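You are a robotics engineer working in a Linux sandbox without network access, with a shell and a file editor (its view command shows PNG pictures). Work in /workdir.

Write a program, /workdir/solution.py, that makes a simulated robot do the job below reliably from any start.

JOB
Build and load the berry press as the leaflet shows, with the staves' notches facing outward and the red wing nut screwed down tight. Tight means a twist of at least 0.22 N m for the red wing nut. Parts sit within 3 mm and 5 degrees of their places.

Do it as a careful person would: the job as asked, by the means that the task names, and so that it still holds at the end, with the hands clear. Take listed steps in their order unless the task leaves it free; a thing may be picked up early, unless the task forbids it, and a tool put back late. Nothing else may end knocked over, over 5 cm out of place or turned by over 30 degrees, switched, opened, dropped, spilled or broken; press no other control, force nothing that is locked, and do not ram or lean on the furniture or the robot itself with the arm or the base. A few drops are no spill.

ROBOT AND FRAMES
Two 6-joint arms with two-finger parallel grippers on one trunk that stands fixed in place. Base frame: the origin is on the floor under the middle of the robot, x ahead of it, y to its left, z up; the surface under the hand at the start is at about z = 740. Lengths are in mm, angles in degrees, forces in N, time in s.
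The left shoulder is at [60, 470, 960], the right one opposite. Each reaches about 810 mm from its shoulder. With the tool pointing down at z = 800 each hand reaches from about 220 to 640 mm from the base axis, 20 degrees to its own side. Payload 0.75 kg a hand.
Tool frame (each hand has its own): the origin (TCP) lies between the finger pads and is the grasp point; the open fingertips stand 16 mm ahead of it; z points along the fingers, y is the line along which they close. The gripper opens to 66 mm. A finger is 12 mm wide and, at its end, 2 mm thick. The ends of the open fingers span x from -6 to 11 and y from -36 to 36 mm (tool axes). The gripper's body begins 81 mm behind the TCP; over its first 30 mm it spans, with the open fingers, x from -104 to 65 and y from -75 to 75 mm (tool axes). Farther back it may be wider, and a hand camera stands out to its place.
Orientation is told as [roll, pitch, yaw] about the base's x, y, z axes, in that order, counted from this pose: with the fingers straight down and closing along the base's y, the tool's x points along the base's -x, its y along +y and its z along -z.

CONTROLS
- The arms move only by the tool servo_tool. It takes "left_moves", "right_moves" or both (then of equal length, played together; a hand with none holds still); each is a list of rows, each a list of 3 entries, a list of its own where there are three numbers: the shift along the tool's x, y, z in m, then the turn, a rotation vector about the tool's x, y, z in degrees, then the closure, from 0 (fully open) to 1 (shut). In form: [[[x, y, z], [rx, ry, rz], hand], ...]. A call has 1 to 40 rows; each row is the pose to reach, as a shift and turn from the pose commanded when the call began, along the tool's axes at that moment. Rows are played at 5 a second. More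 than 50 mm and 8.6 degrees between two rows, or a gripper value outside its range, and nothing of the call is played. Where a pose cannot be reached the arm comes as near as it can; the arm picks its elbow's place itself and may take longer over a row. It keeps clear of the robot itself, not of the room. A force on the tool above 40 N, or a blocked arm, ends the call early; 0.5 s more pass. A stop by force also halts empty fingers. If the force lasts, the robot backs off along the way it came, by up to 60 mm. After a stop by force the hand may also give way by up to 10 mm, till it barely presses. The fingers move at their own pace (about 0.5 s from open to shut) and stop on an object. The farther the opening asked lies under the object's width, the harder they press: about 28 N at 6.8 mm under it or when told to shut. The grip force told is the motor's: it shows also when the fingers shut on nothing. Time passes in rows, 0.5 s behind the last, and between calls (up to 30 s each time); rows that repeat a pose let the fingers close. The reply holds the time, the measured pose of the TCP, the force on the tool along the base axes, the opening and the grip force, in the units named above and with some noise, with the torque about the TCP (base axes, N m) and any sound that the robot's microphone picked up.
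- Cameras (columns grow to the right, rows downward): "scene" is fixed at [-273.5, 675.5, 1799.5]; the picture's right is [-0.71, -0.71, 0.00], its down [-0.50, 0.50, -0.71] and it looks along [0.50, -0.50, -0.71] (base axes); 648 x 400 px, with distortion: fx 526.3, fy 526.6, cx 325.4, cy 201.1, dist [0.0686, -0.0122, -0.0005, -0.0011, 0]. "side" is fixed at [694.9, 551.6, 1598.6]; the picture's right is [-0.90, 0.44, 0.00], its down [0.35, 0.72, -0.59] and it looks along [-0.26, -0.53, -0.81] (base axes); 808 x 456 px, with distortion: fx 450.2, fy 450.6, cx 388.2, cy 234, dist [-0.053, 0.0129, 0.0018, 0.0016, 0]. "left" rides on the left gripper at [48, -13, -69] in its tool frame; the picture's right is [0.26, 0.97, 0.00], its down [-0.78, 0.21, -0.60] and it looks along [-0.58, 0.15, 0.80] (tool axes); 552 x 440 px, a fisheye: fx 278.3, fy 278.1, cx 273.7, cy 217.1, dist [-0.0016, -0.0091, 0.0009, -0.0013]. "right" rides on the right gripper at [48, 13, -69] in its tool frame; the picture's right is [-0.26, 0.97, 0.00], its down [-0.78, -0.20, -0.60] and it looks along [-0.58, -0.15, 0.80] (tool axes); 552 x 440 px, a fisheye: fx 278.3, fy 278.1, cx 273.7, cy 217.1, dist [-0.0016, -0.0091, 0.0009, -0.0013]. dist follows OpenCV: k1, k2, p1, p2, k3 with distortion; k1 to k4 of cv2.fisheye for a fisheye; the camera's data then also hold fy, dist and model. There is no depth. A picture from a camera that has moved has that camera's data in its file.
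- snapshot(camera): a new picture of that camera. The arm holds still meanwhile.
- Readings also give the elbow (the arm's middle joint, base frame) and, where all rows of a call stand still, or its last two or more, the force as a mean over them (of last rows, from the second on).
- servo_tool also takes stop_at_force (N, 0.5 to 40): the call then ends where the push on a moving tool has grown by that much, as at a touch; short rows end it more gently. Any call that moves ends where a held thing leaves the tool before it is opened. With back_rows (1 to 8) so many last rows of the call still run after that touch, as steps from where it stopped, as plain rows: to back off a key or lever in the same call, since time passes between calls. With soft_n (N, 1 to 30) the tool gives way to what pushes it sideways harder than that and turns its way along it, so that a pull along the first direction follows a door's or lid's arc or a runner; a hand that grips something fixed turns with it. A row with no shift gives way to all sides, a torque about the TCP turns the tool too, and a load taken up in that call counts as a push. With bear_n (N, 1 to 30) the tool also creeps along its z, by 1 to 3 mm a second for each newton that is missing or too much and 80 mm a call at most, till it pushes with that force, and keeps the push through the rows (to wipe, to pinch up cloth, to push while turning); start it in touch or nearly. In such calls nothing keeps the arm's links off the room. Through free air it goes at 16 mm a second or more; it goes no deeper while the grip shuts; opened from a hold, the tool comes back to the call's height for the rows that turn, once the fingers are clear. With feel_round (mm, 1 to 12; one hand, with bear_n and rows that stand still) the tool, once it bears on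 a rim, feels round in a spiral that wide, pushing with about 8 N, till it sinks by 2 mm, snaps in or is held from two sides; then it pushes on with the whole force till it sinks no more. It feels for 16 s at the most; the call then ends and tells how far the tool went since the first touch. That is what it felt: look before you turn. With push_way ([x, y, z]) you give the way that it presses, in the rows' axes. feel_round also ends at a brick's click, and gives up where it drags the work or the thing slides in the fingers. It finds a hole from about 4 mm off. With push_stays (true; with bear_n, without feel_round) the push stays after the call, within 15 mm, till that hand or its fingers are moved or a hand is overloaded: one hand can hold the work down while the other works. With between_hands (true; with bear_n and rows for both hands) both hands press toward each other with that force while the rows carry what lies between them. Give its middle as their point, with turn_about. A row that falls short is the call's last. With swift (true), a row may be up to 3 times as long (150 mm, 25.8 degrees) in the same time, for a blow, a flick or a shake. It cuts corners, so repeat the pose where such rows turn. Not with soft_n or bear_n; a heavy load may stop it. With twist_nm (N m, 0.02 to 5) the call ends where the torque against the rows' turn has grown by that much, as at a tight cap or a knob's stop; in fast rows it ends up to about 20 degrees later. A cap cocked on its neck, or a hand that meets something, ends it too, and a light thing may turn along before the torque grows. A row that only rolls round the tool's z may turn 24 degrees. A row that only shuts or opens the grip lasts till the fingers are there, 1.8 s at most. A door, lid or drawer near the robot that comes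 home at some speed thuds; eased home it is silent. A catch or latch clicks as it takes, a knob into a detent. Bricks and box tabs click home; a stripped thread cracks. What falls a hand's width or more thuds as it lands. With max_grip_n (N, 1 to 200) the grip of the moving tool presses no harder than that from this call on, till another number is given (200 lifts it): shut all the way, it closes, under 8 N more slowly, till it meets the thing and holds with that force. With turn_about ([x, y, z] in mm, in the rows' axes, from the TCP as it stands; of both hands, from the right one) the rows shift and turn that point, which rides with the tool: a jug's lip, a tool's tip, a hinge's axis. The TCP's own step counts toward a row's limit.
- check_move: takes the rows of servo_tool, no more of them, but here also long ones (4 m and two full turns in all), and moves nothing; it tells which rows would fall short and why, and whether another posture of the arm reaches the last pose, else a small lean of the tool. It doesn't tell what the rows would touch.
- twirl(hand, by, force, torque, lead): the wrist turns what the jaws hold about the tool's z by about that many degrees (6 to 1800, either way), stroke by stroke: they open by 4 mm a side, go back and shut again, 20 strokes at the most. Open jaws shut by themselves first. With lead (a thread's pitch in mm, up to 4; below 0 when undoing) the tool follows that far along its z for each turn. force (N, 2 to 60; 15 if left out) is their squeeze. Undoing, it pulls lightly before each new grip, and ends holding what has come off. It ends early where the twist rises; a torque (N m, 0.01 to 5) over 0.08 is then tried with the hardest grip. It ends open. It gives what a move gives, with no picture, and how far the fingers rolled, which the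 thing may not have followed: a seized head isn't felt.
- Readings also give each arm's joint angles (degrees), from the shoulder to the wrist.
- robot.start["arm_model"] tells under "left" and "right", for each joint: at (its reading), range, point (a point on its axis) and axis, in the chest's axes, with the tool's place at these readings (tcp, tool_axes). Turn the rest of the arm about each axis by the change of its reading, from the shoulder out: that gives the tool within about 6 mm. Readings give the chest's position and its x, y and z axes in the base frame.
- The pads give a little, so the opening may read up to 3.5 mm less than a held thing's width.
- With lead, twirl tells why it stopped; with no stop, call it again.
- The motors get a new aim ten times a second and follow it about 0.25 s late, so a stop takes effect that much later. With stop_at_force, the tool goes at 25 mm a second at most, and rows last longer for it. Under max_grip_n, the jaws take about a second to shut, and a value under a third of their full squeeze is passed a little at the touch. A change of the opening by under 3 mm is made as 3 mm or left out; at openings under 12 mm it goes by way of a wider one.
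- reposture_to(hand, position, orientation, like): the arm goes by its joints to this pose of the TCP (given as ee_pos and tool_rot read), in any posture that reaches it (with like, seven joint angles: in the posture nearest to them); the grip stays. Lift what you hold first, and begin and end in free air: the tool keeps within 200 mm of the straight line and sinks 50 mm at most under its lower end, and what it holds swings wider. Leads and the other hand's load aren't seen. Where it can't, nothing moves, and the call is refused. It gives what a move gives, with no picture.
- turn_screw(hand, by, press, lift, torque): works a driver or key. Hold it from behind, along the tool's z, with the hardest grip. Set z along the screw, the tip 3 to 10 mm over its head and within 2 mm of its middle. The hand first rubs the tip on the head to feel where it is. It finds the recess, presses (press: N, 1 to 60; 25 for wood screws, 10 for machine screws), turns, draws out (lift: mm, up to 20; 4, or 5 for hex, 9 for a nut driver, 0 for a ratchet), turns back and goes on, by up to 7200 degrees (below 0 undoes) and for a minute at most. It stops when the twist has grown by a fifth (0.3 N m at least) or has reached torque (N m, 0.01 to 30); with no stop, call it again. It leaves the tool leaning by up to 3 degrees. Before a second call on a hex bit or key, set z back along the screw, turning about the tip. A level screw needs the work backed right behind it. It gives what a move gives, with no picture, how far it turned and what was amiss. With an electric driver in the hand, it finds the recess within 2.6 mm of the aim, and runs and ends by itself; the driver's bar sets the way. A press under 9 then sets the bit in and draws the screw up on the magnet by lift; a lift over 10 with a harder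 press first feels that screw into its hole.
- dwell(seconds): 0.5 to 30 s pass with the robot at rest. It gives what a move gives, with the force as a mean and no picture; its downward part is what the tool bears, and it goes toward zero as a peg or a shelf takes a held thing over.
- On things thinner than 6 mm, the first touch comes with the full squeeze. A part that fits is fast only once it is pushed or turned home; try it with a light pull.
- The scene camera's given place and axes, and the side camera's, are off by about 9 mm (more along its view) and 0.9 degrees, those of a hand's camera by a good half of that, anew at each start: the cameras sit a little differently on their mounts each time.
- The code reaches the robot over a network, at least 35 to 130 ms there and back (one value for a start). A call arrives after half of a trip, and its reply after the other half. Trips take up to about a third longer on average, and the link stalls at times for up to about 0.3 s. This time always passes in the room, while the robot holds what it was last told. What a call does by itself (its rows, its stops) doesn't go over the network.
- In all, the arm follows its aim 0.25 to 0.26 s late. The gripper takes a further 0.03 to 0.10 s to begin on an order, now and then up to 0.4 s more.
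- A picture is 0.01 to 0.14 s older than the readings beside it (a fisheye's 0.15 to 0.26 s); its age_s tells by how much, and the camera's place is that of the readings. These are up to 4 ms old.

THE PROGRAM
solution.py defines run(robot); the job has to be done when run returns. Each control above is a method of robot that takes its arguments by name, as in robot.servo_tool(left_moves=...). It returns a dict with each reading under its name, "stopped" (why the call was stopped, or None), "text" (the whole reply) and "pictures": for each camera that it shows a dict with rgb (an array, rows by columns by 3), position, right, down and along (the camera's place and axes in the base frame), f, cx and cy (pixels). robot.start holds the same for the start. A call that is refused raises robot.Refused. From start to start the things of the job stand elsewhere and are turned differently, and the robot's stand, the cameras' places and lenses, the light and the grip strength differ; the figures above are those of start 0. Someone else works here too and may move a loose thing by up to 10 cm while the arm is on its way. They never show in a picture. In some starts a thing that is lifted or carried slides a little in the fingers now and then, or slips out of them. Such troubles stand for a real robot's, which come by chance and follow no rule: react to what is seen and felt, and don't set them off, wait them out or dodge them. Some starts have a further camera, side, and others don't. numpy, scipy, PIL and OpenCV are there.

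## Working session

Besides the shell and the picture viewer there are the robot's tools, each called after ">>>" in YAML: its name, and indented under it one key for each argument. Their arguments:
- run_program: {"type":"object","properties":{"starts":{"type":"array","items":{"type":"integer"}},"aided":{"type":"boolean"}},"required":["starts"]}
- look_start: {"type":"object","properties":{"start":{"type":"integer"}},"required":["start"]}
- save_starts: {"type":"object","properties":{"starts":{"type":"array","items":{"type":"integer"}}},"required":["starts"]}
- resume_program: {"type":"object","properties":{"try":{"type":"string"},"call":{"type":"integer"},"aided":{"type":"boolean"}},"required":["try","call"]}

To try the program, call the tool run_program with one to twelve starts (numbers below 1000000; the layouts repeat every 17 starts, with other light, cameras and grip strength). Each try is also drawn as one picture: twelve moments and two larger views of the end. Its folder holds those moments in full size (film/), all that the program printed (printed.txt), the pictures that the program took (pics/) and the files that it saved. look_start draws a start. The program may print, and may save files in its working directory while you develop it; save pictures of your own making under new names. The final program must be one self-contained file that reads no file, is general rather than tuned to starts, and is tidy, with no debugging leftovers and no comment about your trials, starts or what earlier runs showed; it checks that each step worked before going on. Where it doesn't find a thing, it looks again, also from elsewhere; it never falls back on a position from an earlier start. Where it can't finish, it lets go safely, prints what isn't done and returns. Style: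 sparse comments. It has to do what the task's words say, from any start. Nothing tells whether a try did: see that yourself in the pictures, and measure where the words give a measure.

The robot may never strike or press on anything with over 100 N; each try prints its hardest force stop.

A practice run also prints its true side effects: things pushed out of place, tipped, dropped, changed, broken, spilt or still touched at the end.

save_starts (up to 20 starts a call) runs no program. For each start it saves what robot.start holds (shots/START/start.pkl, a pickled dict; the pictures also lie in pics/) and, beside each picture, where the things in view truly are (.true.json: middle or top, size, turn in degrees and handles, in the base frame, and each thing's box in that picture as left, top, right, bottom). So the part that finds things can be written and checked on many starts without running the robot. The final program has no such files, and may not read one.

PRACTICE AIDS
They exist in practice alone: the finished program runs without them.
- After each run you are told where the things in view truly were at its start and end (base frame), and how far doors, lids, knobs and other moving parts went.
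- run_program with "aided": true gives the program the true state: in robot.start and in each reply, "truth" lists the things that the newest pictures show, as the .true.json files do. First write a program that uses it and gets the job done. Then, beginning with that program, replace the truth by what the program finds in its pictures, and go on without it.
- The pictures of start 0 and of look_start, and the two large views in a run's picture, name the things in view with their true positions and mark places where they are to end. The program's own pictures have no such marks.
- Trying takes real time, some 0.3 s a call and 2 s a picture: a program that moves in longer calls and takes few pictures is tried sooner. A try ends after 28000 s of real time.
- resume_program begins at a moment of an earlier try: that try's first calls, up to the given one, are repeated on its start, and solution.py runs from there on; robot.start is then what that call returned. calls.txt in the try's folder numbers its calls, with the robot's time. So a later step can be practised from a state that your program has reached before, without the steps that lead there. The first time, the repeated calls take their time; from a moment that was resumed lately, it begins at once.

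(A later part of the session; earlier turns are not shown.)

```bash
cd /workdir && cat src/15_kin.py src/30_view.py src/32_colours.py src/35_fit.py src/37_find.py
```

```text
# ---------------------------------------------------------------- kinematics

SHOULDER = {'left': np.array([60.0, 470.0, 960.0]), 'right': np.array([60.0, -470.0, 960.0])}
DOWN = turn(EY * 180)
UPPER, FORE, HAND = np.array([59.55, 0, 300.0]), 300.0, 199.8
REACH = 590.0
PLATFORM = np.array([160.0, 838.0])  # its front face and its top


def forward(side, q):
    T = pose(*SHOULDER[side], q[0]) @ turn(EY * q[1]) @ pose(*UPPER) @ turn(EY * q[2]) @ pose(z=FORE, yaw=q[3])
    return T @ turn(EY * q[4]) @ pose(z=HAND, yaw=q[5])


def wrist(side, T):
    return T[:3, 3] - HAND * T[:3, 2] - SHOULDER[side]


def joints(side, T):
    w, upper, bend = wrist(side, T), norm(UPPER), np.arctan2(UPPER[0], UPPER[2])
    elbow = np.arccos(np.clip((w @ w - upper ** 2 - FORE ** 2) / (2 * FORE * upper), -1, 1))
    lift = np.arctan2(np.hypot(w[0], w[1]), w[2]) - np.arctan2(FORE * np.sin(elbow), upper + FORE * np.cos(elbow))
    q = np.r_[heading(w), np.degrees([lift - bend, elbow + bend])]
    M = (inv(pose(yaw=q[0]) @ turn(EY * (q[1] + q[2]))) @ T)[:3, :3]
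    return np.r_[q, heading(M[:, 2]), np.degrees(np.arccos(np.clip(M[2, 2], -1, 1))), heading(M[2] * [-1, 1, 1])]


def change(A, B):
    """Shift and turn from pose A to pose B, along the base axes."""
    return np.r_[B[:3, 3] - A[:3, 3], Rotation.from_matrix(B[:3, :3] @ A[:3, :3].T).as_rotvec(degrees=True)]


def jacobian(side, q):
    T = forward(side, q)
    return np.transpose([change(T, forward(side, q + 0.01 * e)) / 0.01 for e in np.eye(6)])


# ---------------------------------------------------------------- pictures

class Lens:
    def __init__(self, pic):
        self.f = np.array([pic['f'], pic.get('fy', pic['f'])])
        self.c = np.array([pic['cx'], pic['cy']])
        self.k = np.asarray(pic.get('dist', np.zeros(5)), float)
        self.fisheye = pic.get('model') == 'fisheye'
        self.size = np.array(pic['rgb'].shape[1::-1])

    def project(self, Q):
        k = self.k
        r = np.hypot(Q[..., 0], Q[..., 1]) + 1e-9
        if self.fisheye:
            a = np.minimum(np.arctan2(r, Q[..., 2]), 1.5)
            m = a * (1 + a ** 2 * (k[0] + a ** 2 * (k[1] + a ** 2 * (k[2] + a ** 2 * k[3]))))
        else:
            a = np.minimum(r / np.maximum(Q[..., 2], 1e-3), 1.5)
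            m = a * (1 + a ** 2 * (k[0] + a ** 2 * k[1]))
        return Q[..., :2] * (m / r)[..., None] * self.f + self.c

    def rays(self, uv):
        K = np.array([[self.f[0], 0, self.c[0]], [0, self.f[1], self.c[1]], [0, 0, 1]])
        undistort = cv2.fisheye.undistortPoints if self.fisheye else cv2.undistortPoints
        xy = undistort(np.asarray(uv, float).reshape(-1, 1, 2), K, self.k).reshape(-1, 2)
        return unit(np.c_[xy, np.ones(len(xy))])

    def inside(self, uv, margin=3):
        ok = (uv > margin).all(-1) & (uv < self.size - 1 - margin).all(-1)
        return ok & (np.linalg.norm((uv - self.c) / self.f, axis=-1) < 1.0) if self.fisheye else ok


def sample(image, uv):
    uv = np.asarray(uv, np.float32)
    flat = uv.reshape(-1, 2)
    rows = -(-len(flat) // 1024)
    grid = np.resize(flat, (max(rows, 1), 1024, 2)) if len(flat) else np.zeros((1, 1024, 2), np.float32)
    out = cv2.remap(image, grid, None, cv2.INTER_LINEAR, borderMode=cv2.BORDER_REPLICATE)
    return out.reshape(-1, *image.shape[2:])[:len(flat)].reshape(*uv.shape[:-1], *image.shape[2:])


def above(x, level, soft):
    return np.clip((x - level) / (2 * soft) + 0.5, 0, 1)


def between(x, low, high, soft):
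    return above(x, low, soft) - above(x, high, soft)


# Tones are logarithms, counted from the table's colour.
COLOURS = {
    'green': lambda light, red, blue: above(-red, 0.22, 0.08),
    'dark': lambda light, red, blue: above(-light, 0.5, 0.25),
    'steel': lambda light, red, blue: 0.5 + 0 * light,
    'oak': lambda light, red, blue: above(red, 0.16, 0.05) * above(-blue, 0.1, 0.06),
    'glossy oak': lambda light, red, blue: between(red, 0.13, 0.6, 0.07),
    'tan': lambda light, red, blue: above(red, 0.05, 0.08) * (1 - above(red + blue, 0.42, 0.08)),
    'walnut': lambda light, red, blue: between(red, 0.19, 0.55, 0.05) * between(blue, -0.3, 0.08, 0.05),
    'pale walnut': lambda *tones: np.maximum(COLOURS['walnut'](*tones), 0.6 * COLOURS['tan'](*tones)),
    'red': lambda light, red, blue: above(red - blue, 0.4, 0.1) * above(red, 0.55, 0.1),
    'berry': lambda light, red, blue: between(red, 0.08, 0.74, 0.05) * above(blue - np.minimum(0.4 * red, 0.1), 0.03, 0.05),
    'glossy berry': lambda light, red, blue: above(red, 0.05, 0.1) * above(red + blue, 0.15, 0.15),
    'pale berry': lambda *tones: np.maximum(COLOURS['glossy berry'](*tones), 0.7 * above(tones[1], -0.16, 0.06)),
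    'beech': lambda light, red, blue: above(red - blue + np.maximum(0.17 * light, 0.35 * light), 0.085, 0.07) * above(-red, -0.21, 0.04),
    'grey': lambda light, red, blue: above(blue - red, 0.11, 0.05) * between(red, -0.2, 0.08, 0.04),
    'table': lambda light, red, blue: between(red, -0.08, 0.1, 0.02) * between(blue, -0.18, 0.11, 0.02) * above(light, -0.9, 0.1),
    'paper': lambda light, red, blue: above(blue - red, 0.16, 0.04) * above(light, -0.5, 0.1),
}
ON_TABLE = {'oak': 'glossy oak', 'berry': 'glossy berry', 'walnut': 'pale walnut'}
ON_PRESS = {'oak': 'tan', 'berry': 'pale berry', 'walnut': 'pale walnut'}


class View:
    """A picture, with its camera's mount on the tool and the tool's estimated pose."""

    def __init__(self, pic, tool, mount, white=np.zeros(3), own=()):
        self.pic, self.lens = pic, Lens(pic)
        self.tool, self.mount, self.own = tool, mount, list(own)
        logs = np.log(cv2.GaussianBlur(pic['rgb'].astype(np.float32), (0, 0), 0.6) + 10) - np.float32(white)
        r, g, b = np.moveaxis(logs, 2, 0)
        self.tones = np.dstack([(r + g + b) / 3, r - g, b - g])
        self.masks = {}

    @property
    def camera(self):
        return self.tool @ self.mount

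    def project(self, P):
        return self.lens.project(apply(inv(self.camera), P))

    def on_level(self, uv, z):
        D = self.lens.rays(uv) @ self.camera[:3, :3].T
        eye = self.camera[:3, 3]
        return eye + D * ((z - eye[2]) / np.minimum(D[:, 2], -1e-3))[:, None]

    def mask(self, colour):
        if colour not in self.masks:
            self.masks[colour] = COLOURS[colour](*np.moveaxis(self.tones, 2, 0)).astype(np.float32)
        return self.masks[colour]

    def clear(self):
        """1 where the picture shows neither the lens's rim nor the hand."""
        if 'clear' not in self.masks:
            mask = self.lens.inside(np.dstack(np.meshgrid(*map(np.arange, self.lens.size))), 0).astype(np.float32)
            for shape, T, _ in solids(self, []):
                for corners in shape.cover.corners:
                    P = (corners + (corners[:, None] - corners) * np.linspace(0, 1, 6)[:, None, None, None]).reshape(-1, 3)
                    cv2.fillConvexPoly(mask, cv2.convexHull(self.project(apply(T, P)).astype(np.int32)), 0)
            self.masks['clear'] = mask
        return self.masks['clear']


class Body:
    """Shapes whose common pose a fit may change by about sigma, along and about the axes of a pivot."""

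    def __init__(self, parts, T, sigma=0.0, held=False, pivot=None, seen=1.0):
        self.parts = [(parts, np.eye(4))] if isinstance(parts, Shape) else parts
        self.held, self.seen, self.prior = held, seen, T
        self.pivot = pivot if pivot is not None else np.eye(4) if held else pose(*T[:3, 3], yaw_of(T))
        self.sigma = np.maximum(np.broadcast_to(sigma, 6), 1e-3)
        self.d = np.zeros(6)
        self.score, self.count, self.spread = 0.0, 0, self.sigma

    @property
    def T(self):
        return self.pivot @ motion(self.d) @ inv(self.pivot) @ self.prior

    def placed(self, view):
        return view.tool @ self.T if self.held else self.T


def solids(view, bodies):
    return [(shape, body.placed(view) @ at, body.seen) for body in bodies + view.own for shape, at in body.parts]


def covered(eye, P, things):
    hidden = np.zeros(len(P), bool)
    for shape, T, seen in things:
        M = inv(T)
        hidden[~hidden] = (shape if seen else shape.cover).hides(apply(M, eye), apply(M, P[~hidden]))
    return hidden


class Trace:
    """The edge points of one shape that a view shows, and the steps in the picture near them."""

    def __init__(self, view, shape, T, things, cropped=True):
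        eye = view.camera[:3, 3]
        E = shape.outline(apply(inv(T), eye))
        E[:, :9] = np.c_[apply(T, E[:, :3]), E[:, 3:6] @ T[:3, :3].T, E[:, 6:9] @ T[:3, :3].T]
        E = E[view.lens.inside(view.project(E[:, :3]))] if cropped else E[np.abs(E[:, 6:9]).sum(1) > 0]
        E = E[~covered(eye, E[:, :3], things)]
        self.colour, self.P, self.uv = shape.colour, E[:, :3], view.project(E[:, :3])
        along = view.project(self.P + 0.1 * E[:, 3:6]) - self.uv
        self.normal = unit(along) @ [[0, 1], [-1, 0]]
        self.normal[((view.project(self.P + 0.1 * E[:, 6:9]) - self.uv) * self.normal).sum(1) < 0] *= -1
        self.weight = E[:, 9] * np.minimum(1, np.linalg.norm(along, axis=1) / 0.07)
        self.rim = np.abs(E[:, 6:9]).sum(1) > 0
        if self.rim.any():
            beyond = eye + 1500 * view.lens.rays((self.uv + 2.5 * self.normal)[self.rim]) @ view.camera[:3, :3].T
            self.rim[self.rim] = ~covered(eye, beyond, [t for t in things if t[0].colour == shape.colour])

    def search(self, view, reach):
        s = np.arange(-reach - 4, reach + 5.0)
        line = self.uv[:, None] + s[:, None] * self.normal[:, None]
        side = (self.normal @ [[0, 1], [-1, 0]])[:, None] * 1.2
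        tones = sum(sample(view.tones, line + k * side) for k in (-1, 0, 1)) / 3
        step = np.linalg.norm((tones[:, 2:] - tones[:, :-2]) * [1.0, 1.5, 1.5], axis=2)
        a, b, c = step[:, 2:-4], step[:, 3:-3], step[:, 4:-2]
        self.place = s[4:-4] + np.clip(0.5 * (a - c) / np.minimum(a - 2 * b + c, -1e-6), -0.5, 0.5)
        self.strength = np.where((b >= a) & (b > c) & (b > 0.025), b ** 2 / (b ** 2 + 0.07 ** 2), 0)
        m = sample(view.mask(self.colour), line)
        inner, outer = (m[:, 1:-7] + m[:, 2:-6]) / 2, (m[:, 6:-2] + m[:, 7:-1]) / 2
        self.strength *= np.where(self.rim[:, None], (0.02 + inner) * (1 - 0.9 * outer), 0.4 * (0.05 + inner * outer))
        self.strength *= view.lens.inside(line[:, 4:-4], 2)

    def pull(self, view, X, width):
        """How far off the nearby steps lie, how well they match, and how that changes with each point."""
        now = view.project(X)
        miss = self.place - ((now - self.uv) * self.normal).sum(1)[:, None]
        like = self.strength * np.exp(-0.5 * (miss / width) ** 2)
        total = like.sum(1)
        grad = np.stack([((view.project(X + 0.1 * e) - now) * self.normal).sum(1) for e in np.eye(3)], 1) / 0.1
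        return (like * miss).sum(1) / (total + 1e-9), total, grad


def fit(view, bodies, tool_sigma=0.0, reach=10, finest=0.8):
    """Moves the bodies and the view's tool pose till the bodies' edges lie on the picture's."""
    hand = Body([], view.tool, tool_sigma, pivot=pose(*view.tool[:3, 3]))
    watched = [b for b in bodies if b.seen]
    free = [hand] + [b for b in watched if b.sigma.max() > 0.01]
    stiffness = np.concatenate([b.sigma ** -2.0 for b in free])
    width = reach / 2
    while True:
        things, traces = solids(view, bodies), []
        for b in watched:
            for shape, at in b.parts:
                trace = Trace(view, shape, b.placed(view) @ at, things)
                trace.search(view, int(2.5 * width) + 1)
                traces.append((b, trace, apply(inv(b.placed(view)), trace.P)))
        for w in np.maximum(width * np.array([1, 1, 0.8, 0.65, 0.55]), finest):
            H, g = np.diag(stiffness), -stiffness * np.concatenate([b.d for b in free])
            for b in watched:
                b.count = b.matched = 1e-9
            for b, trace, P in traces:
                X = apply(b.placed(view), P)
                miss, total, grad = trace.pull(view, X, w)
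                weight = trace.weight * np.where(trace.rim, 1, min(1, (1.5 / w) ** 2))
                trust = weight * total / (total + 0.08)
                b.count, b.matched = b.count + weight.sum(), b.matched + trust.sum()
                trust *= b.seen * np.minimum(1, 0.25 + total) / (4 * min(w, 2.5) ** 2)
                J = np.zeros((len(X), len(g)))
                for i, f in enumerate(free):
                    if f is b or (f is hand and not b.held):
                        G = view.tool @ f.pivot if f.held else f.pivot
                        arm = np.radians(np.cross(X - apply(G, f.d[:3]), grad))
                        J[:, 6 * i:6 * i + 6] = np.c_[grad @ G[:3, :3], arm @ G[:3, :3]] * (1 if f is b else -1)
                H += J.T @ (J * trust[:, None])
                g += J.T @ (trust * miss)
            for b, step in zip(free, np.linalg.solve(H, g).reshape(-1, 6)):
                b.d = b.d + step
            view.tool = hand.T
        if width <= finest:
            break
        width = max(width * 0.5, finest)
    for b in watched:
        b.score = b.matched / (b.count + 1)
    for b, spread in zip(free, np.sqrt(np.diag(np.linalg.inv(H))).reshape(-1, 6)):
        b.spread = spread
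    view.score = sum(b.matched for b in watched if not b.held) / sum([1] + [b.count for b in watched if not b.held])
    view.spread, view.knowledge = hand.spread, np.linalg.inv(np.linalg.inv(H)[:6, :6]) - np.diag(stiffness[:6])


def hunt(view, parts, starts, reach):
    """For each start pose, the nearby level shift at which the outline best fences in the parts' colour."""
    colour = parts[0][0].colour
    blur = max(1.0, reach / 12)
    mask = cv2.GaussianBlur(view.mask(colour), (0, 0), blur)
    clear = view.clear()
    grid = np.stack(np.meshgrid(*[np.linspace(-reach, reach, 13)] * 2), -1).reshape(-1, 1, 2)
    found = []
    for T in starts:
        things = [(shape, T @ at, 1) for shape, at in parts]
        traces = [Trace(view, shape, at, things, False) for shape, at, _ in things]
        uv, normal = (np.vstack([getattr(t, name)[t.rim] for t in traces]) for name in ('uv', 'normal'))
        if len(uv) < 8:
            continue
        every = len(uv) // 120 + 1
        uv, normal = uv[::every] + grid, normal[::every] * 1.8 * blur
        match = ((sample(mask, uv - normal) - sample(mask, uv + normal)) * sample(clear, uv)).mean(1)
        middle = apply(T, parts[0][0].ball()[0])
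        moved = view.on_level(view.project(middle) + grid[match.argmax()], middle[2])[0]
        found.append((match.max(), shifted(T, moved - middle)))
    return sorted(found, key=lambda f: -f[0])


def swing(view, body, steps):
    """Starts a body at that one of a grid of motions at which its outline best fences in its colour."""
    shape, frame = body.parts[0][0], view.tool @ body.pivot if body.held else body.pivot
    trace = Trace(view, shape, body.placed(view), solids(view, [body]))
    if trace.rim.sum() < 8:
        return
    every = np.flatnonzero(trace.rim)[::trace.rim.sum() // 150 + 1]
    P, normal, weight = apply(inv(frame), trace.P[every]), trace.normal[every], trace.weight[every]
    mask, D = cv2.GaussianBlur(view.mask(shape.colour), (0, 0), 1.5), np.array(list(product(*steps)), float)
    turns = Rotation.from_rotvec(D[:, 3:], degrees=True).as_matrix()
    uv = view.project(apply(frame, P @ turns.transpose(0, 2, 1) + D[:, None, :3]))
    match = (sample(mask, uv - 2.5 * normal) - sample(mask, uv + 2.5 * normal)) @ weight / weight.sum()
    body.d = D[np.argmax(match - 0.01 * np.linalg.norm(D / body.sigma, axis=1))]


def span(reach, step):
    return np.arange(-reach, reach + step / 2, step)


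def blobs(view, colour, level, least):
    """Where the patches of a colour lie at that level, and their areas in square millimetres."""
    mask = cv2.morphologyEx((view.mask(colour) * view.clear() > 0.5).astype(np.uint8), cv2.MORPH_OPEN, np.ones((3, 3)))
    _, _, stats, middles = cv2.connectedComponentsWithStats(mask)
    found = []
    for pixels, uv in zip(stats[1:, cv2.CC_STAT_AREA], middles[1:]):
        p = view.on_level(uv, level)[0]
        scale = norm(p - view.camera[:3, 3]) / view.lens.f[0]
        if pixels * scale ** 2 > least and pixels > 40 and 120 < p[0] < 800 and abs(p[1]) < 750:
            found.append((p, pixels * scale ** 2, scale))
    return found


def merit(view, body):
    """How well a fitted body matches: its edges, the colour they fence in, and how much of it is in view."""
    things, eye = solids(view, [body]), view.camera[:3, 3]
    steps, shown = [[0]], []
    for shape, T, _ in things[:len(body.parts)]:
        trace, mask = Trace(view, shape, T, things), view.mask(shape.colour)
        steps.append((sample(mask, trace.uv - 3 * trace.normal) - sample(mask, trace.uv + 3 * trace.normal))[trace.rim])
        uv = view.project(apply(T, shape.skin(6)))
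        shown.append((sample(view.clear(), uv) * view.lens.inside(uv)).mean())
    return body.score * np.concatenate(steps).mean() * np.mean(shown)


def appraise(view, kind, T, reach):
    """A body of that kind fitted near a pose on its level, with its merit."""
    tool, body = view.tool, Body(kind.parts, T, (8, 8, 8, 3, 3, 10) if lean_of(kind.parts[0][1]) > 45 else (8, 8, 0, 0, 0, 10))
    fit(view, [body], (0, 0, 3, 0.3, 0.3, 0), reach)
    body.view, body.kind, body.merit = view, kind, merit(view, body) + max(0, body.score - 0.55)
    view.tool = tool
    return body


def spot(view, kind):
    """Bodies of a kind that the view shows on their level."""
    for p, area, scale in blobs(view, kind.shape.colour, kind.level + kind.middle[2], 0.35 * kind.radius ** 2):
        if area > 12 * kind.radius ** 2 or scale > 2.0:
            continue
        starts = [pose(p[0], p[1], kind.level, yaw) for yaw in range(0, kind.period, 15)]
        tried = []
        for match, T in hunt(view, kind.parts, starts, min(0.8 * kind.radius, 50) / scale):
            if match < 0.12 or len(tried) == 3:
                break
            if all(abs(wrap(yaw_of(T) - yaw_of(S), kind.period)) > 35 for S in tried):
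                tried.append(T)
                T = hunt(view, kind.parts, [T @ pose(yaw=a) for a in (-6, 0, 6)], 12)[0][1]
                yield appraise(view, kind, T, int(3 + 6 / scale))


def spot_group(views, group, shifts):
    """The best match of a group of parts; as a row also matches when shifted by a part, the views vote on that."""
    found = sorted((body for view in views for body in spot(view, group)), key=lambda b: -b.merit)
    if not found:
        return None
    witnesses = list(dict.fromkeys(b.view for b in found if norm(b.T[:3, 3] - found[0].T[:3, 3]) < 100))[:4]
    votes = [[appraise(view, group, found[0].T @ pose(x), 10) for view in witnesses] for x in shifts]
    return max(max(votes, key=lambda bodies: sum(b.merit for b in bodies)), key=lambda b: b.merit)


def table_front(views):
    """How near a thing may stand: a little behind the last edge across the table that is neither a seam nor a shadow."""
    across = np.arange(150, 400, 1.5)
    P, rows = np.stack(np.meshgrid(across, np.arange(-560, 560, 8.0), TABLE), -1)[:, :, 0], []
    for view in views:
        uv = view.project(P)
        sees = (sample(view.clear(), uv) > 0.99) & (np.linalg.norm(P - view.camera[:3, 3], axis=2) < 480)
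        tones = cv2.blur(sample(view.tones, uv), (1, 5)) * [0.5, 3, 3]
        sharp = maximum_filter1d(np.linalg.norm(tones[:, 8:-5] - tones[:, 5:-8], axis=2), 7, axis=1)
        lasting = np.linalg.norm(tones[:, 13:] - tones[:, :-13], axis=2)
        rows.append(np.ma.array(np.minimum(sharp, lasting), mask=~(sees[:, 13:] & sees[:, :-13])))
    step = np.ma.median(np.ma.vstack(rows), 0).filled(0)
    return across[5:-8][step >= 0.75 * step.max()][-1] + 20


def walls(views):
    """Points of the table where the leaflet or a wall stands."""
    P = np.stack(np.meshgrid(np.arange(564, 900, 6.0), np.arange(-800, 800, 6.0), TABLE), -1)[:, :, 0]
    wood, paper = np.zeros((2, *P.shape[:2]))
    for view in views:
        uv = view.project(P)
        sees = sample(view.clear(), uv) * view.lens.inside(uv) * (np.linalg.norm(P - view.camera[:3, 3], axis=2) < 750)
        wood += sees * sample(view.mask('table'), uv)
        paper += sees * sample(view.mask('paper'), uv)
    _, labels, stats, _ = cv2.connectedComponentsWithStats((paper > np.maximum(wood, 0.7)).astype(np.uint8))
    large = ((labels > 0) & (stats[labels, cv2.CC_STAT_AREA] > 300)).astype(np.uint8)
    return P[cv2.morphologyEx(large, cv2.MORPH_CLOSE, np.ones((9, 9))) > 0]
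```

```bash
cd /workdir && cat src/38_calib.py src/40_arm.py src/45_plan.py
```

```text
def sight_base(view, tool_sigma, facing=None):
    """The best match of the base in a view, as (merit, pose), or None; the view's tool pose is left as it was."""
    tool, best = view.tool, None
    yaws, turns = (range(0, 120, 12), (0, 120, 240)) if facing is None else ([facing], [0])
    for p, _, scale in blobs(view, 'green', TABLE + FLOOR, 7000):
        found = hunt(view, PRESS[:1], [pose(p[0], p[1], TABLE, yaw) for yaw in yaws], 40 / scale)
        found = found and hunt(view, PRESS[:1], [found[0][1] @ pose(yaw=yaw) for yaw in span(12, 4)], 12 / scale)
        for yaw in turns if found and found[0][0] > 0.1 else ():
            body = Body(PRESS, found[0][1] @ pose(yaw=yaw), (12, 12, 0, 0, 0, 3))
            fit(view, [body], tool_sigma, reach=16)
            view.tool = tool
            if body.score > 0.55 and (best is None or body.score > best[1].score):
                best = (found[0][0] * body.score, body)
    return best and (best[0], best[1].T)


def calibrate(views):
    """The base's pose and both arms' joint offsets that agree with the survey's pictures."""
    loose = (10, 10, 10, 2.5, 2.5, 2.5)
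    sightings = [(view, *found) for view in views for found in [sight_base(view, loose)] if found]
    if not sightings:
        return None, None

    def backing(T):
        return [(view, merit, S) for view, merit, S in sightings
                if norm(S[:3, 3] - T[:3, 3]) < 120 and abs(wrap(yaw_of(S) - yaw_of(T))) < 17]
    sightings = max((backing(T) for _, _, T in sightings), key=lambda group: sum(merit for _, merit, _ in group))
    seen = []
    for view, _, T in sightings:
        fit(view, [Body(PRESS, T)], loose, reach=12)
        scatter = 9 * np.linalg.inv(view.knowledge) + np.diag([2, 2, 2, 0.4, 0.4, 0.4]) ** 2
        seen.append((view, inv(T) @ view.tool, np.linalg.cholesky(np.linalg.inv(scatter)).T))

    def unpack(x):
        return pose(x[0], x[1], TABLE, x[2]), dict(zip(SHOULDER, x[3:].reshape(2, 6)))

    def misses(x):
        base, offsets = unpack(x)
        return np.concatenate([weight @ change(forward(view.side, view.q + offsets[view.side]), base @ tool)
                               for view, tool, weight in seen] + [x[3:] / 2])
    T = sightings[0][2]
    return unpack(least_squares(misses, np.r_[T[:2, 3], yaw_of(T), np.zeros(12)], loss='soft_l1', f_scale=2).x)


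# ---------------------------------------------------------------- arms

OPEN = 66.0
SAG = np.array([0, 1.05, 0.55, 0, 0, 0])
FRICTION = np.array([0.12, 0.75, 0.4, 0.15, 0.15, 0.15])
MOUNTS = {'left': motion(np.array([47.7, -12.55, -69.1, -31.169, -23.951, 72.437])),
          'right': motion(np.array([47.4, 12.55, -69.85, -25.687, -33.353, 100.797]))}
FAST, CARRY, SLOW, CREEP = (46, 8.2), (28, 7), (12, 4), (4, 2)


class Slipped(Exception):
    """A move was cut short, or a part left the fingers."""


class Arm:
    """One arm. Poses are true ones: the joints' offsets, sag and friction are allowed for here."""

    def __init__(self, robot, side):
        self.robot, self.side = robot, side
        self.mount, self.white = MOUNTS[side], np.zeros(3)
        self.offset = self.bias = self.way = np.zeros(6)
        self.sag, self.closure, self.command, self.synced = SAG, 0.0, None, False
        self.held = self.grasp = self.grip = self.girth = None
        self.note(robot.start)
        self.command = self.q

    def note(self, reply):
        T = np.eye(4)
        T[:3, :3] = Rotation.from_euler('xyz', reply[self.side + '_tool_rot'], degrees=True).as_matrix()
        T[:3, 3] = reply[self.side + '_ee_pos']
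        self.reply, self.q = reply, joints(self.side, T @ DOWN)
        self.width, self.squeeze = reply[self.side + '_gripper_width'], reply[self.side + '_grasp_force']
        self.force = np.array(reply[self.side + '_force'])

    @property
    def tool(self):
        return forward(self.side, self.q + self.offset)

    @property
    def askew(self):
        return gap(inv(self.grasp.T), self.grip)[1] > 12

    def sync(self):
        """Makes the commanded pose a known one."""
        T = forward(self.side, self.q - SAG) @ DOWN
        try:
            self.note(self.robot.reposture_to(hand=self.side, position=T[:3, 3].tolist(),
                                              orientation=Rotation.from_matrix(T[:3, :3]).as_euler('xyz', degrees=True).tolist()))
        except self.robot.Refused:
            return
        self.command, self.synced = joints(self.side, T @ DOWN), True

    def play(self, rows, command, **options):
        self.note(self.robot.servo_tool(**{self.side + '_moves': rows}, **options))
        self.command = command
        if self.reply['stopped']:
            log('STOPPED', self.reply['stopped'])  #D
            why, self.command, self.synced = self.reply['stopped'], self.q - SAG / 2, False
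            self.sag, self.way = SAG, np.zeros(6)
            raise Slipped(why)
        if 'out of reach' in self.reply['text']:
            log('SHORT', [l[:170] for l in self.reply['text'].split('\n') if 'out of reach' in l])  #D
            short = gap(forward(self.side, command + SAG), forward(self.side, self.q))[0]
            self.command, self.sag, self.way = self.q - SAG / 2, SAG, np.zeros(6)
            self.sync()
            if short > 14:
                raise Slipped('out of reach')

    def send(self, commands, **options):
        """Plays joint commands as rows, in as few calls as may be."""
        while commands:
            poses = [forward(self.side, q) for q in [self.command] + commands[:40]]
            n = (np.cumsum([gap(a, b)[1] for a, b in zip(poses, poses[1:])]) < 176).sum()
            steps = [offset(inv(poses[0]) @ T) for T in poses[1:n + 1]]
            self.play([[(d[:3] / 1000).tolist(), d[3:].tolist(), self.closure] for d in steps], commands[n - 1], **options)
            commands = commands[n:]

    def roll(self, angle, pace, **options):
        calls = int(abs(angle) / min(39 * pace, 190)) + 1
        rows = [[[0, 0, 0], [0, 0, float(a)], self.closure] for a in np.linspace(0, angle / calls, int(abs(angle) / calls / pace) + 2)[1:]]
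        for _ in range(calls):
            self.play(rows, self.command + [0, 0, 0, 0, 0, angle / calls], **options)

    def rows(self, path, pace):
        """Commands, a row apart, along a path of true joint angles; friction is led by its width."""
        q, line = self.q, [self.command]
        for goal in np.asarray(path) - self.offset:
            self.way = np.where(np.abs(goal - q) > 0.04, np.sign(goal - q), self.way)
            q = np.where(np.abs(goal - q) > 0.04, goal, q)
            end = q - self.sag + FRICTION * self.way
            line.extend(np.linspace(line[-1], end, int(np.abs(end - line[-1]).max() / 3) + 2)[1:])
        poses = [forward(self.side, q) for q in line]
        length = np.cumsum([0] + [max(np.divide(gap(a, b), pace)) + 1e-6 for a, b in zip(poses, poses[1:])])
        marks = np.linspace(0, length[-1], int(length[-1]) + 2)[1:]
        return list(np.transpose([np.interp(marks, length, column) for column in np.transpose(line)]))

    def follow(self, path, pace=SLOW, rest=2, **options):
        rows = self.rows(path, pace)
        self.send(rows + rows[-1:] * rest, **options)
        sag = np.clip(self.q - self.command + FRICTION * self.way, SAG - 0.6, SAG + 0.6)
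        self.sag = self.sag + (sag - self.sag) * [0.5, 1, 1, 0.3, 0.3, 0.3]

    def line(self, goal, start=None):
        """Joint angles along a straight move of the tool."""
        start = self.tool if start is None else start
        d = change(start, goal)
        steps = np.linspace(0, 1, int(norm(d[:3]) / 12) + 2)[1:]
        return [joints(self.side, shifted(pose(*start[:3, 3]) @ turn(d[3:] * s) @ pose(*-start[:3, 3]) @ start, d[:3] * s))
                for s in steps]

    def move(self, goal, pace=SLOW, **options):
        self.follow(self.line(goal), pace, **options)

    def miss(self, goal, point):
        return np.r_[apply(goal, point) - apply(self.tool, point), change(self.tool, goal)[3:]]

    def settle(self, goal, point=np.zeros(3), within=0.5):
        """Brings a point that rides with the tool to its place."""
        for _ in range(3):
            d = self.miss(goal, point)
            if norm(d[:2]) < 3.5 and abs(d[2]) < 2 and norm(d[3:5]) < 1.2:
                break
            self.move(goal)
        self.steer(goal, point, within)

    def steer(self, goal, point, within):
        """Takes out what the point is off sideways, by the wrist, which has the least friction."""
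        for _ in range(4):
            d = self.miss(goal, point)
            if norm(d[:2]) < within and abs(d[5]) < 0.8:
                break
            J = jacobian(self.side, self.q + self.offset)
            J[:3] += np.cross(np.radians(J[3:].T), self.tool[:3, :3] @ point).T
            weight = np.array([3, 3, 0.2, 0.3, 0.3, 1])
            dq = np.linalg.lstsq(J[:, 3:] * weight[:, None], d * weight, rcond=None)[0]
            self.way = self.way * [0, 0, 0, 1, 1, 1]
            self.follow([self.q + self.offset + np.r_[0, 0, 0, np.clip(dq, -2, 2)]], rest=1)
        log('settled', self.miss(goal, point))  #D

    def ease(self):
        """Takes the strain off the joints, where the hand is."""
        self.sag, self.way = SAG, np.zeros(6)
        self.send(self.rows([self.q + self.offset], SLOW))

    def open(self, width=OPEN):
        self.held, self.closure = None, 1 - min(width, OPEN) / OPEN
        for _ in range(3):
            try:
                return self.send([self.command] * 3, max_grip_n=200)
            except Slipped:
                self.sync()

    def close(self, force):
        self.closure = 1.0
        self.send([self.command] * 3, max_grip_n=force)

    def picture(self):
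        return self.robot.snapshot(camera=self.side)['pictures'][self.side]

    def view(self, pic=None, q=None, width=None):
        q = self.q if q is None else q
        view = View(pic or self.picture(), forward(self.side, q + self.offset), self.mount, self.white,
                    fingers(width or self.width, held=True, seen=0))
        view.side, view.q = self.side, q
        return view

    def adopt(self, view):
        """Takes the tool pose that a fit has found."""
        self.offset = joints(self.side, view.tool) - view.q

    def tune_camera(self, shots):
        """The table's colour, and the camera's place as the open fingers show it."""
        grid = np.mgrid[60:500:6, 20:200:6].reshape(2, -1).T
        samples = []
        for pic, q in shots:
            view = self.view(pic, q)
            P = view.on_level(grid, TABLE)
            u, v = grid[view.lens.inside(grid) & (P[:, 0] > 300) & (P[:, 0] < 620) & (np.abs(P[:, 1]) < 560)].T
            samples.append(np.log(pic['rgb'][v, u] + 10.0))
        self.white = np.median(np.vstack(samples), 0)
        mean = dict(shots[0][0], rgb=np.mean([pic['rgb'] for pic, _ in shots], 0))
        fits = []
        for depth in (0, -6, 6):
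            view, pair = View(mean, np.eye(4), MOUNTS[self.side] @ pose(z=depth), self.white), fingers(self.width)
            fit(view, pair, (4, 4, 4, 0.35, 0.35, 0.35), reach=36)
            fits.append((min(finger.score for finger in pair), view.camera))
        self.mount = max(fits, key=lambda f: f[0])[1]
        log(self.side, 'mount', change(MOUNTS[self.side], self.mount), [round(f[0], 2) for f in fits])  #D


# ---------------------------------------------------------------- planning

class Grasp:
    """The tool's pose on a part, with the fingertip pads at a point of it."""

    def __init__(self, point, yaw, tilt, width, slack=12.0, cost=0.0, pad=(4, 0, 8), aside=(0, 0, 0)):
        self.pads = pose(*pad) @ DOWN @ turn(EY * -tilt)
        self.T = pose(*point, yaw) @ inv(self.pads)
        self.entry = pose(*aside) @ self.T
        self.width, self.opening, self.cost = width, min(width + slack, OPEN), cost


TILTS = (0, 12, -12, 24, -24, 35, -35, 40, -40, 45, -45)
GRASPS = {
    STAVE: [Grasp((0, -2.7, 87.5), yaw, tilt, 8.6, 5.5, aside=(0, -1, 0)) for yaw in (0, 180) for tilt in TILTS]
    + [Grasp((0, y, z), yaw, tilt, 29, 7, 1.0) for y, z in ((-2, 88), (0, 83)) for yaw in (90, 270) for tilt in TILTS],
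    BAG: [Grasp((x, -0.5 - x * x / 400, z), yaw, tilt, 36.5 - x * x / 200, 8, (x / 14) ** 2 + (z - 44) / 10)
          for x in (0, 19, -19, 24, -24) for z in (44, 50) for yaw in (0, 180) for tilt in TILTS],
    HOOP: [Grasp(polar(a, r, 11.5), a + yaw, tilt, width, 8, cost) for yaw in (90, 270) for tilt in TILTS[:5]
           for a, r, width, cost in [(0, 79.2, 24.5, 0)] + [(a, 70, 6, 1) for a in (36, 72, 108, 144)]]
    + [Grasp((84, 0, 11), yaw, tilt, 21, 10, 6) for yaw in (0, 180) for tilt in TILTS],
    BOARD: [Grasp((0, 1.5, 31), yaw, tilt, 15, 9) for yaw in range(0, 360, 30) for tilt in TILTS],
    BLOCK: [Grasp((0, 0, 26), 0, tilt, 56) for tilt in TILTS]
    + [Grasp((0, y, 26), 90, tilt, 24, 9, abs(y) / 20) for y in (0, 14, -14) for tilt in TILTS],
    PLATE: [Grasp((0, 0, 16), 0, tilt, 31.6, 16) for tilt in TILTS],
    NUT: [Grasp((0, 0, 15), 0, tilt, 33.2, 16) for tilt in TILTS]
    + [Grasp((0, 0, 16), yaw, tilt, 33.2, 16, 1.0) for yaw in (30, -30) for tilt in TILTS[:7]],
}
SLANTS = [sign * a for sign in (1, -1) for a in (35, 45, 55, 60, 75, 90, 105)]
RIGHTING = {
    STAVE: [Grasp((0, y, z), yaw, tilt, 29, 9, abs(z - 68) / 20) for y in (6, -6) for z in (68, 45) for yaw in (90, 270) for tilt in SLANTS]
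    + [Grasp((x, 0, z), yaw, tilt, 14, 9, abs(z - 68) / 20) for x in (8, -8) for z in (68, 45) for yaw in (0, 180) for tilt in SLANTS],
    BLOCK: [Grasp((x, 0, 26), yaw, tilt, 56) for x in (4, -4) for yaw in (0, 180) for tilt in SLANTS]
    + [Grasp((0, y, 26), yaw, tilt, 24, 9) for y in (14, -14) for yaw in (90, 270) for tilt in SLANTS],
}
BACK = 45.0


class Thing:
    def __init__(self, kind, T):
        self.kind, self.T, self.seat, self.amiss = kind, T, None, False
        self.failures = Counter()

    @property
    def lying(self):
        return lean_of(self.T) > 45

    def points(self):
        return apply(self.T, self.kind.shape.skin(1.5))


class Relief:
    """The heights of all that stands on the table, widened by several margins."""

    CELL, CORNER, SIZE = 1.5, np.array([60.0, -900.0]), (600, 1200)
    MARGINS = (1.5, 3, 4.5, 7.5, 12, 18)

    def __init__(self, points):
        heights = np.full(self.SIZE, TABLE - 20, np.float32)
        np.maximum.at(heights, self.cells(points), points[:, 2])
        discs = [cv2.getStructuringElement(cv2.MORPH_ELLIPSE, (int(2 * m / self.CELL) + 1,) * 2) for m in self.MARGINS]
        self.levels = [cv2.dilate(heights, disc) + m / 2 for m, disc in zip(self.MARGINS, discs)]

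    def cells(self, P):
        return tuple(np.clip((P[:, :2] - self.CORNER) / self.CELL, 0, np.subtract(self.SIZE, 1)).astype(int).T)

    def drop(self, P):
        """How far the points can sink before they meet something."""
        return (P[:, 2] - np.maximum(self.levels[0][self.cells(P)], TABLE)).min()

    def room(self, P):
        """The widest margin that all the points keep."""
        cells, room = self.cells(P), 0.0
        for margin, level in zip(self.MARGINS, self.levels):
            if (P[:, 2] <= level[cells]).any():
                break
            room = margin
        return room


def forearm(side, q):
    """Points along the underside of the forearm."""
    T = pose(*SHOULDER[side], q[0]) @ turn(EY * q[1]) @ pose(*UPPER) @ turn(EY * q[2])
    return apply(T, [(20, y, z) for y in (-20, 0, 20) for z in range(100, 320, 20)]) - 15 * EZ


def reachable(side, T):
    w = wrist(side, T)
    if norm(w) > REACH or norm(w[:2]) < 170 or w[0] < 70:
        return False
    q = joints(side, T)
    return abs(q[3]) < 80 and 15 < q[4] < 120 and abs(q[5]) < 166


def leeway(side, T):
    """How far the hand keeps from the platform that the arms stand on."""
    return (apply(T, hand_cloud(side, OPEN)[::4])[:, ::2] - PLATFORM).max(1).min()


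def lean_to_reach(side, T, point):
    """The pose, tipped toward the shoulder about a point of the tool as far as the arm's length needs."""
    pivot, axis = pose(*apply(T, point)), unit(np.cross(wrist(side, T), EZ))
    for angle in np.arange(0, 40, 0.5):
        leaned = pivot @ turn(axis * angle) @ inv(pivot) @ T
        if norm(wrist(side, leaned)) <= REACH:
            break
    return leaned


def rate(side, T, opening, relief, rise):
    """What it costs to have the fingers open at a pose, come there from behind and rise from there; inf if it can't be."""
    lean, stretch = lean_of(T @ DOWN), norm(wrist(side, shifted(T, rise * EZ)))
    if lean > 65 or stretch > REACH or not reachable(side, T):
        return np.inf
    P, q = apply(T, hand_cloud(side, opening)), joints(side, T)
    overhead = relief.room(forearm(side, q))
    if P[:, 2].min() < TABLE + 2 or P[:len(HANDS[side].skin(7)), 2].min() < TABLE + 12 or overhead < 7.5:
        return np.inf
    room, free = relief.room(P), min(leeway(side, T), leeway(side, T @ pose(z=-BACK)))
    for back in (15, 30, BACK) if room and lean > 1 else ():
        room = min(room, relief.room(P - back * T[:3, 2]))
    if not room or free < 0:
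        return np.inf
    strain = max(0, stretch - 562) / 14 + (q[5] / 200) ** 2 + max(0, 30 - q[4]) / 10
    return 9 / room + (lean / 30) ** 2 + strain + max(0, 20 - free) / 4 + (18 - overhead) / 2


def station(side, kind, T, grasp, relief, rise, period=None):
    """The best way to hold a part at a pose, among those that its symmetry allows: cost and the part's pose."""
    poses = [T @ pose(yaw=a) for a in range(0, 360, period or kind.period)]
    return min(((rate(side, P @ grasp.T, grasp.opening, relief, rise), P) for P in poses), key=lambda option: option[0])


def skewed(side, kind, T, grasp, relief, rise):
    """The best way to take a loose block askew, so that the closing fingers turn it square."""
    poses = [(abs(a) / 8, T @ pose(yaw=a + b)) for a in (15, -15, 28, -28) for b in (0, 180)]
    return min(((extra + rate(side, P @ grasp.T, OPEN, relief, rise), P) for extra, P in poses), key=lambda option: option[0])


def route(side, start, goal, cloud, point, relief, lowest):
    """Joint angles from one tool pose up, over all that is in the way and down to another."""
    def raised(T, level):
        for _ in range(3):
            T = lean_to_reach(side, shifted(T, EZ * max(0, level - apply(T, cloud)[:, 2].min())), point)
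        return T

    def column(T, level):
        low = apply(T, cloud)[:, 2].min()
        return [T] + [raised(T, z) for z in np.arange(level, low, -12)[::-1]]

    def free(T):
        return leeway(side, T) > 10 and relief.room(np.vstack([apply(T, cloud), forearm(side, joints(side, T))])) >= 12

    def drawn_in(T):
        w = wrist(side, T) * [1, 1, 0]
        return shifted(T, unit(w) * min(0, 340 - norm(w)))

    for stops in ([start, goal], [start, drawn_in(start), drawn_in(goal), goal]):
        Q = [joints(side, T) for T in stops]
        Q = np.vstack([np.linspace(a, b, int(np.abs((b - a) * [3, 3, 3, 1, 1, 0.5]).max() / 6) + 2) for a, b in zip(Q, Q[1:])])
        line = [forward(side, q) for q in Q]
        levels = np.array([next((z for z in range(lowest, 1010, 22) if free(raised(T, z))), 1010) for T in line])
        if levels.max() < 1010:
            break
        log('NO FREE ROUTE', len(stops))  #D
    levels = maximum_filter1d(levels, 7)
    levels = np.minimum(np.maximum.accumulate(levels), np.maximum.accumulate(levels[::-1])[::-1])
    over = [raised(T, z) for T, z in zip(line, levels)]
    return [joints(side, T) for T in column(start, levels[0]) + over + column(goal, levels[-1])[::-1]]
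```

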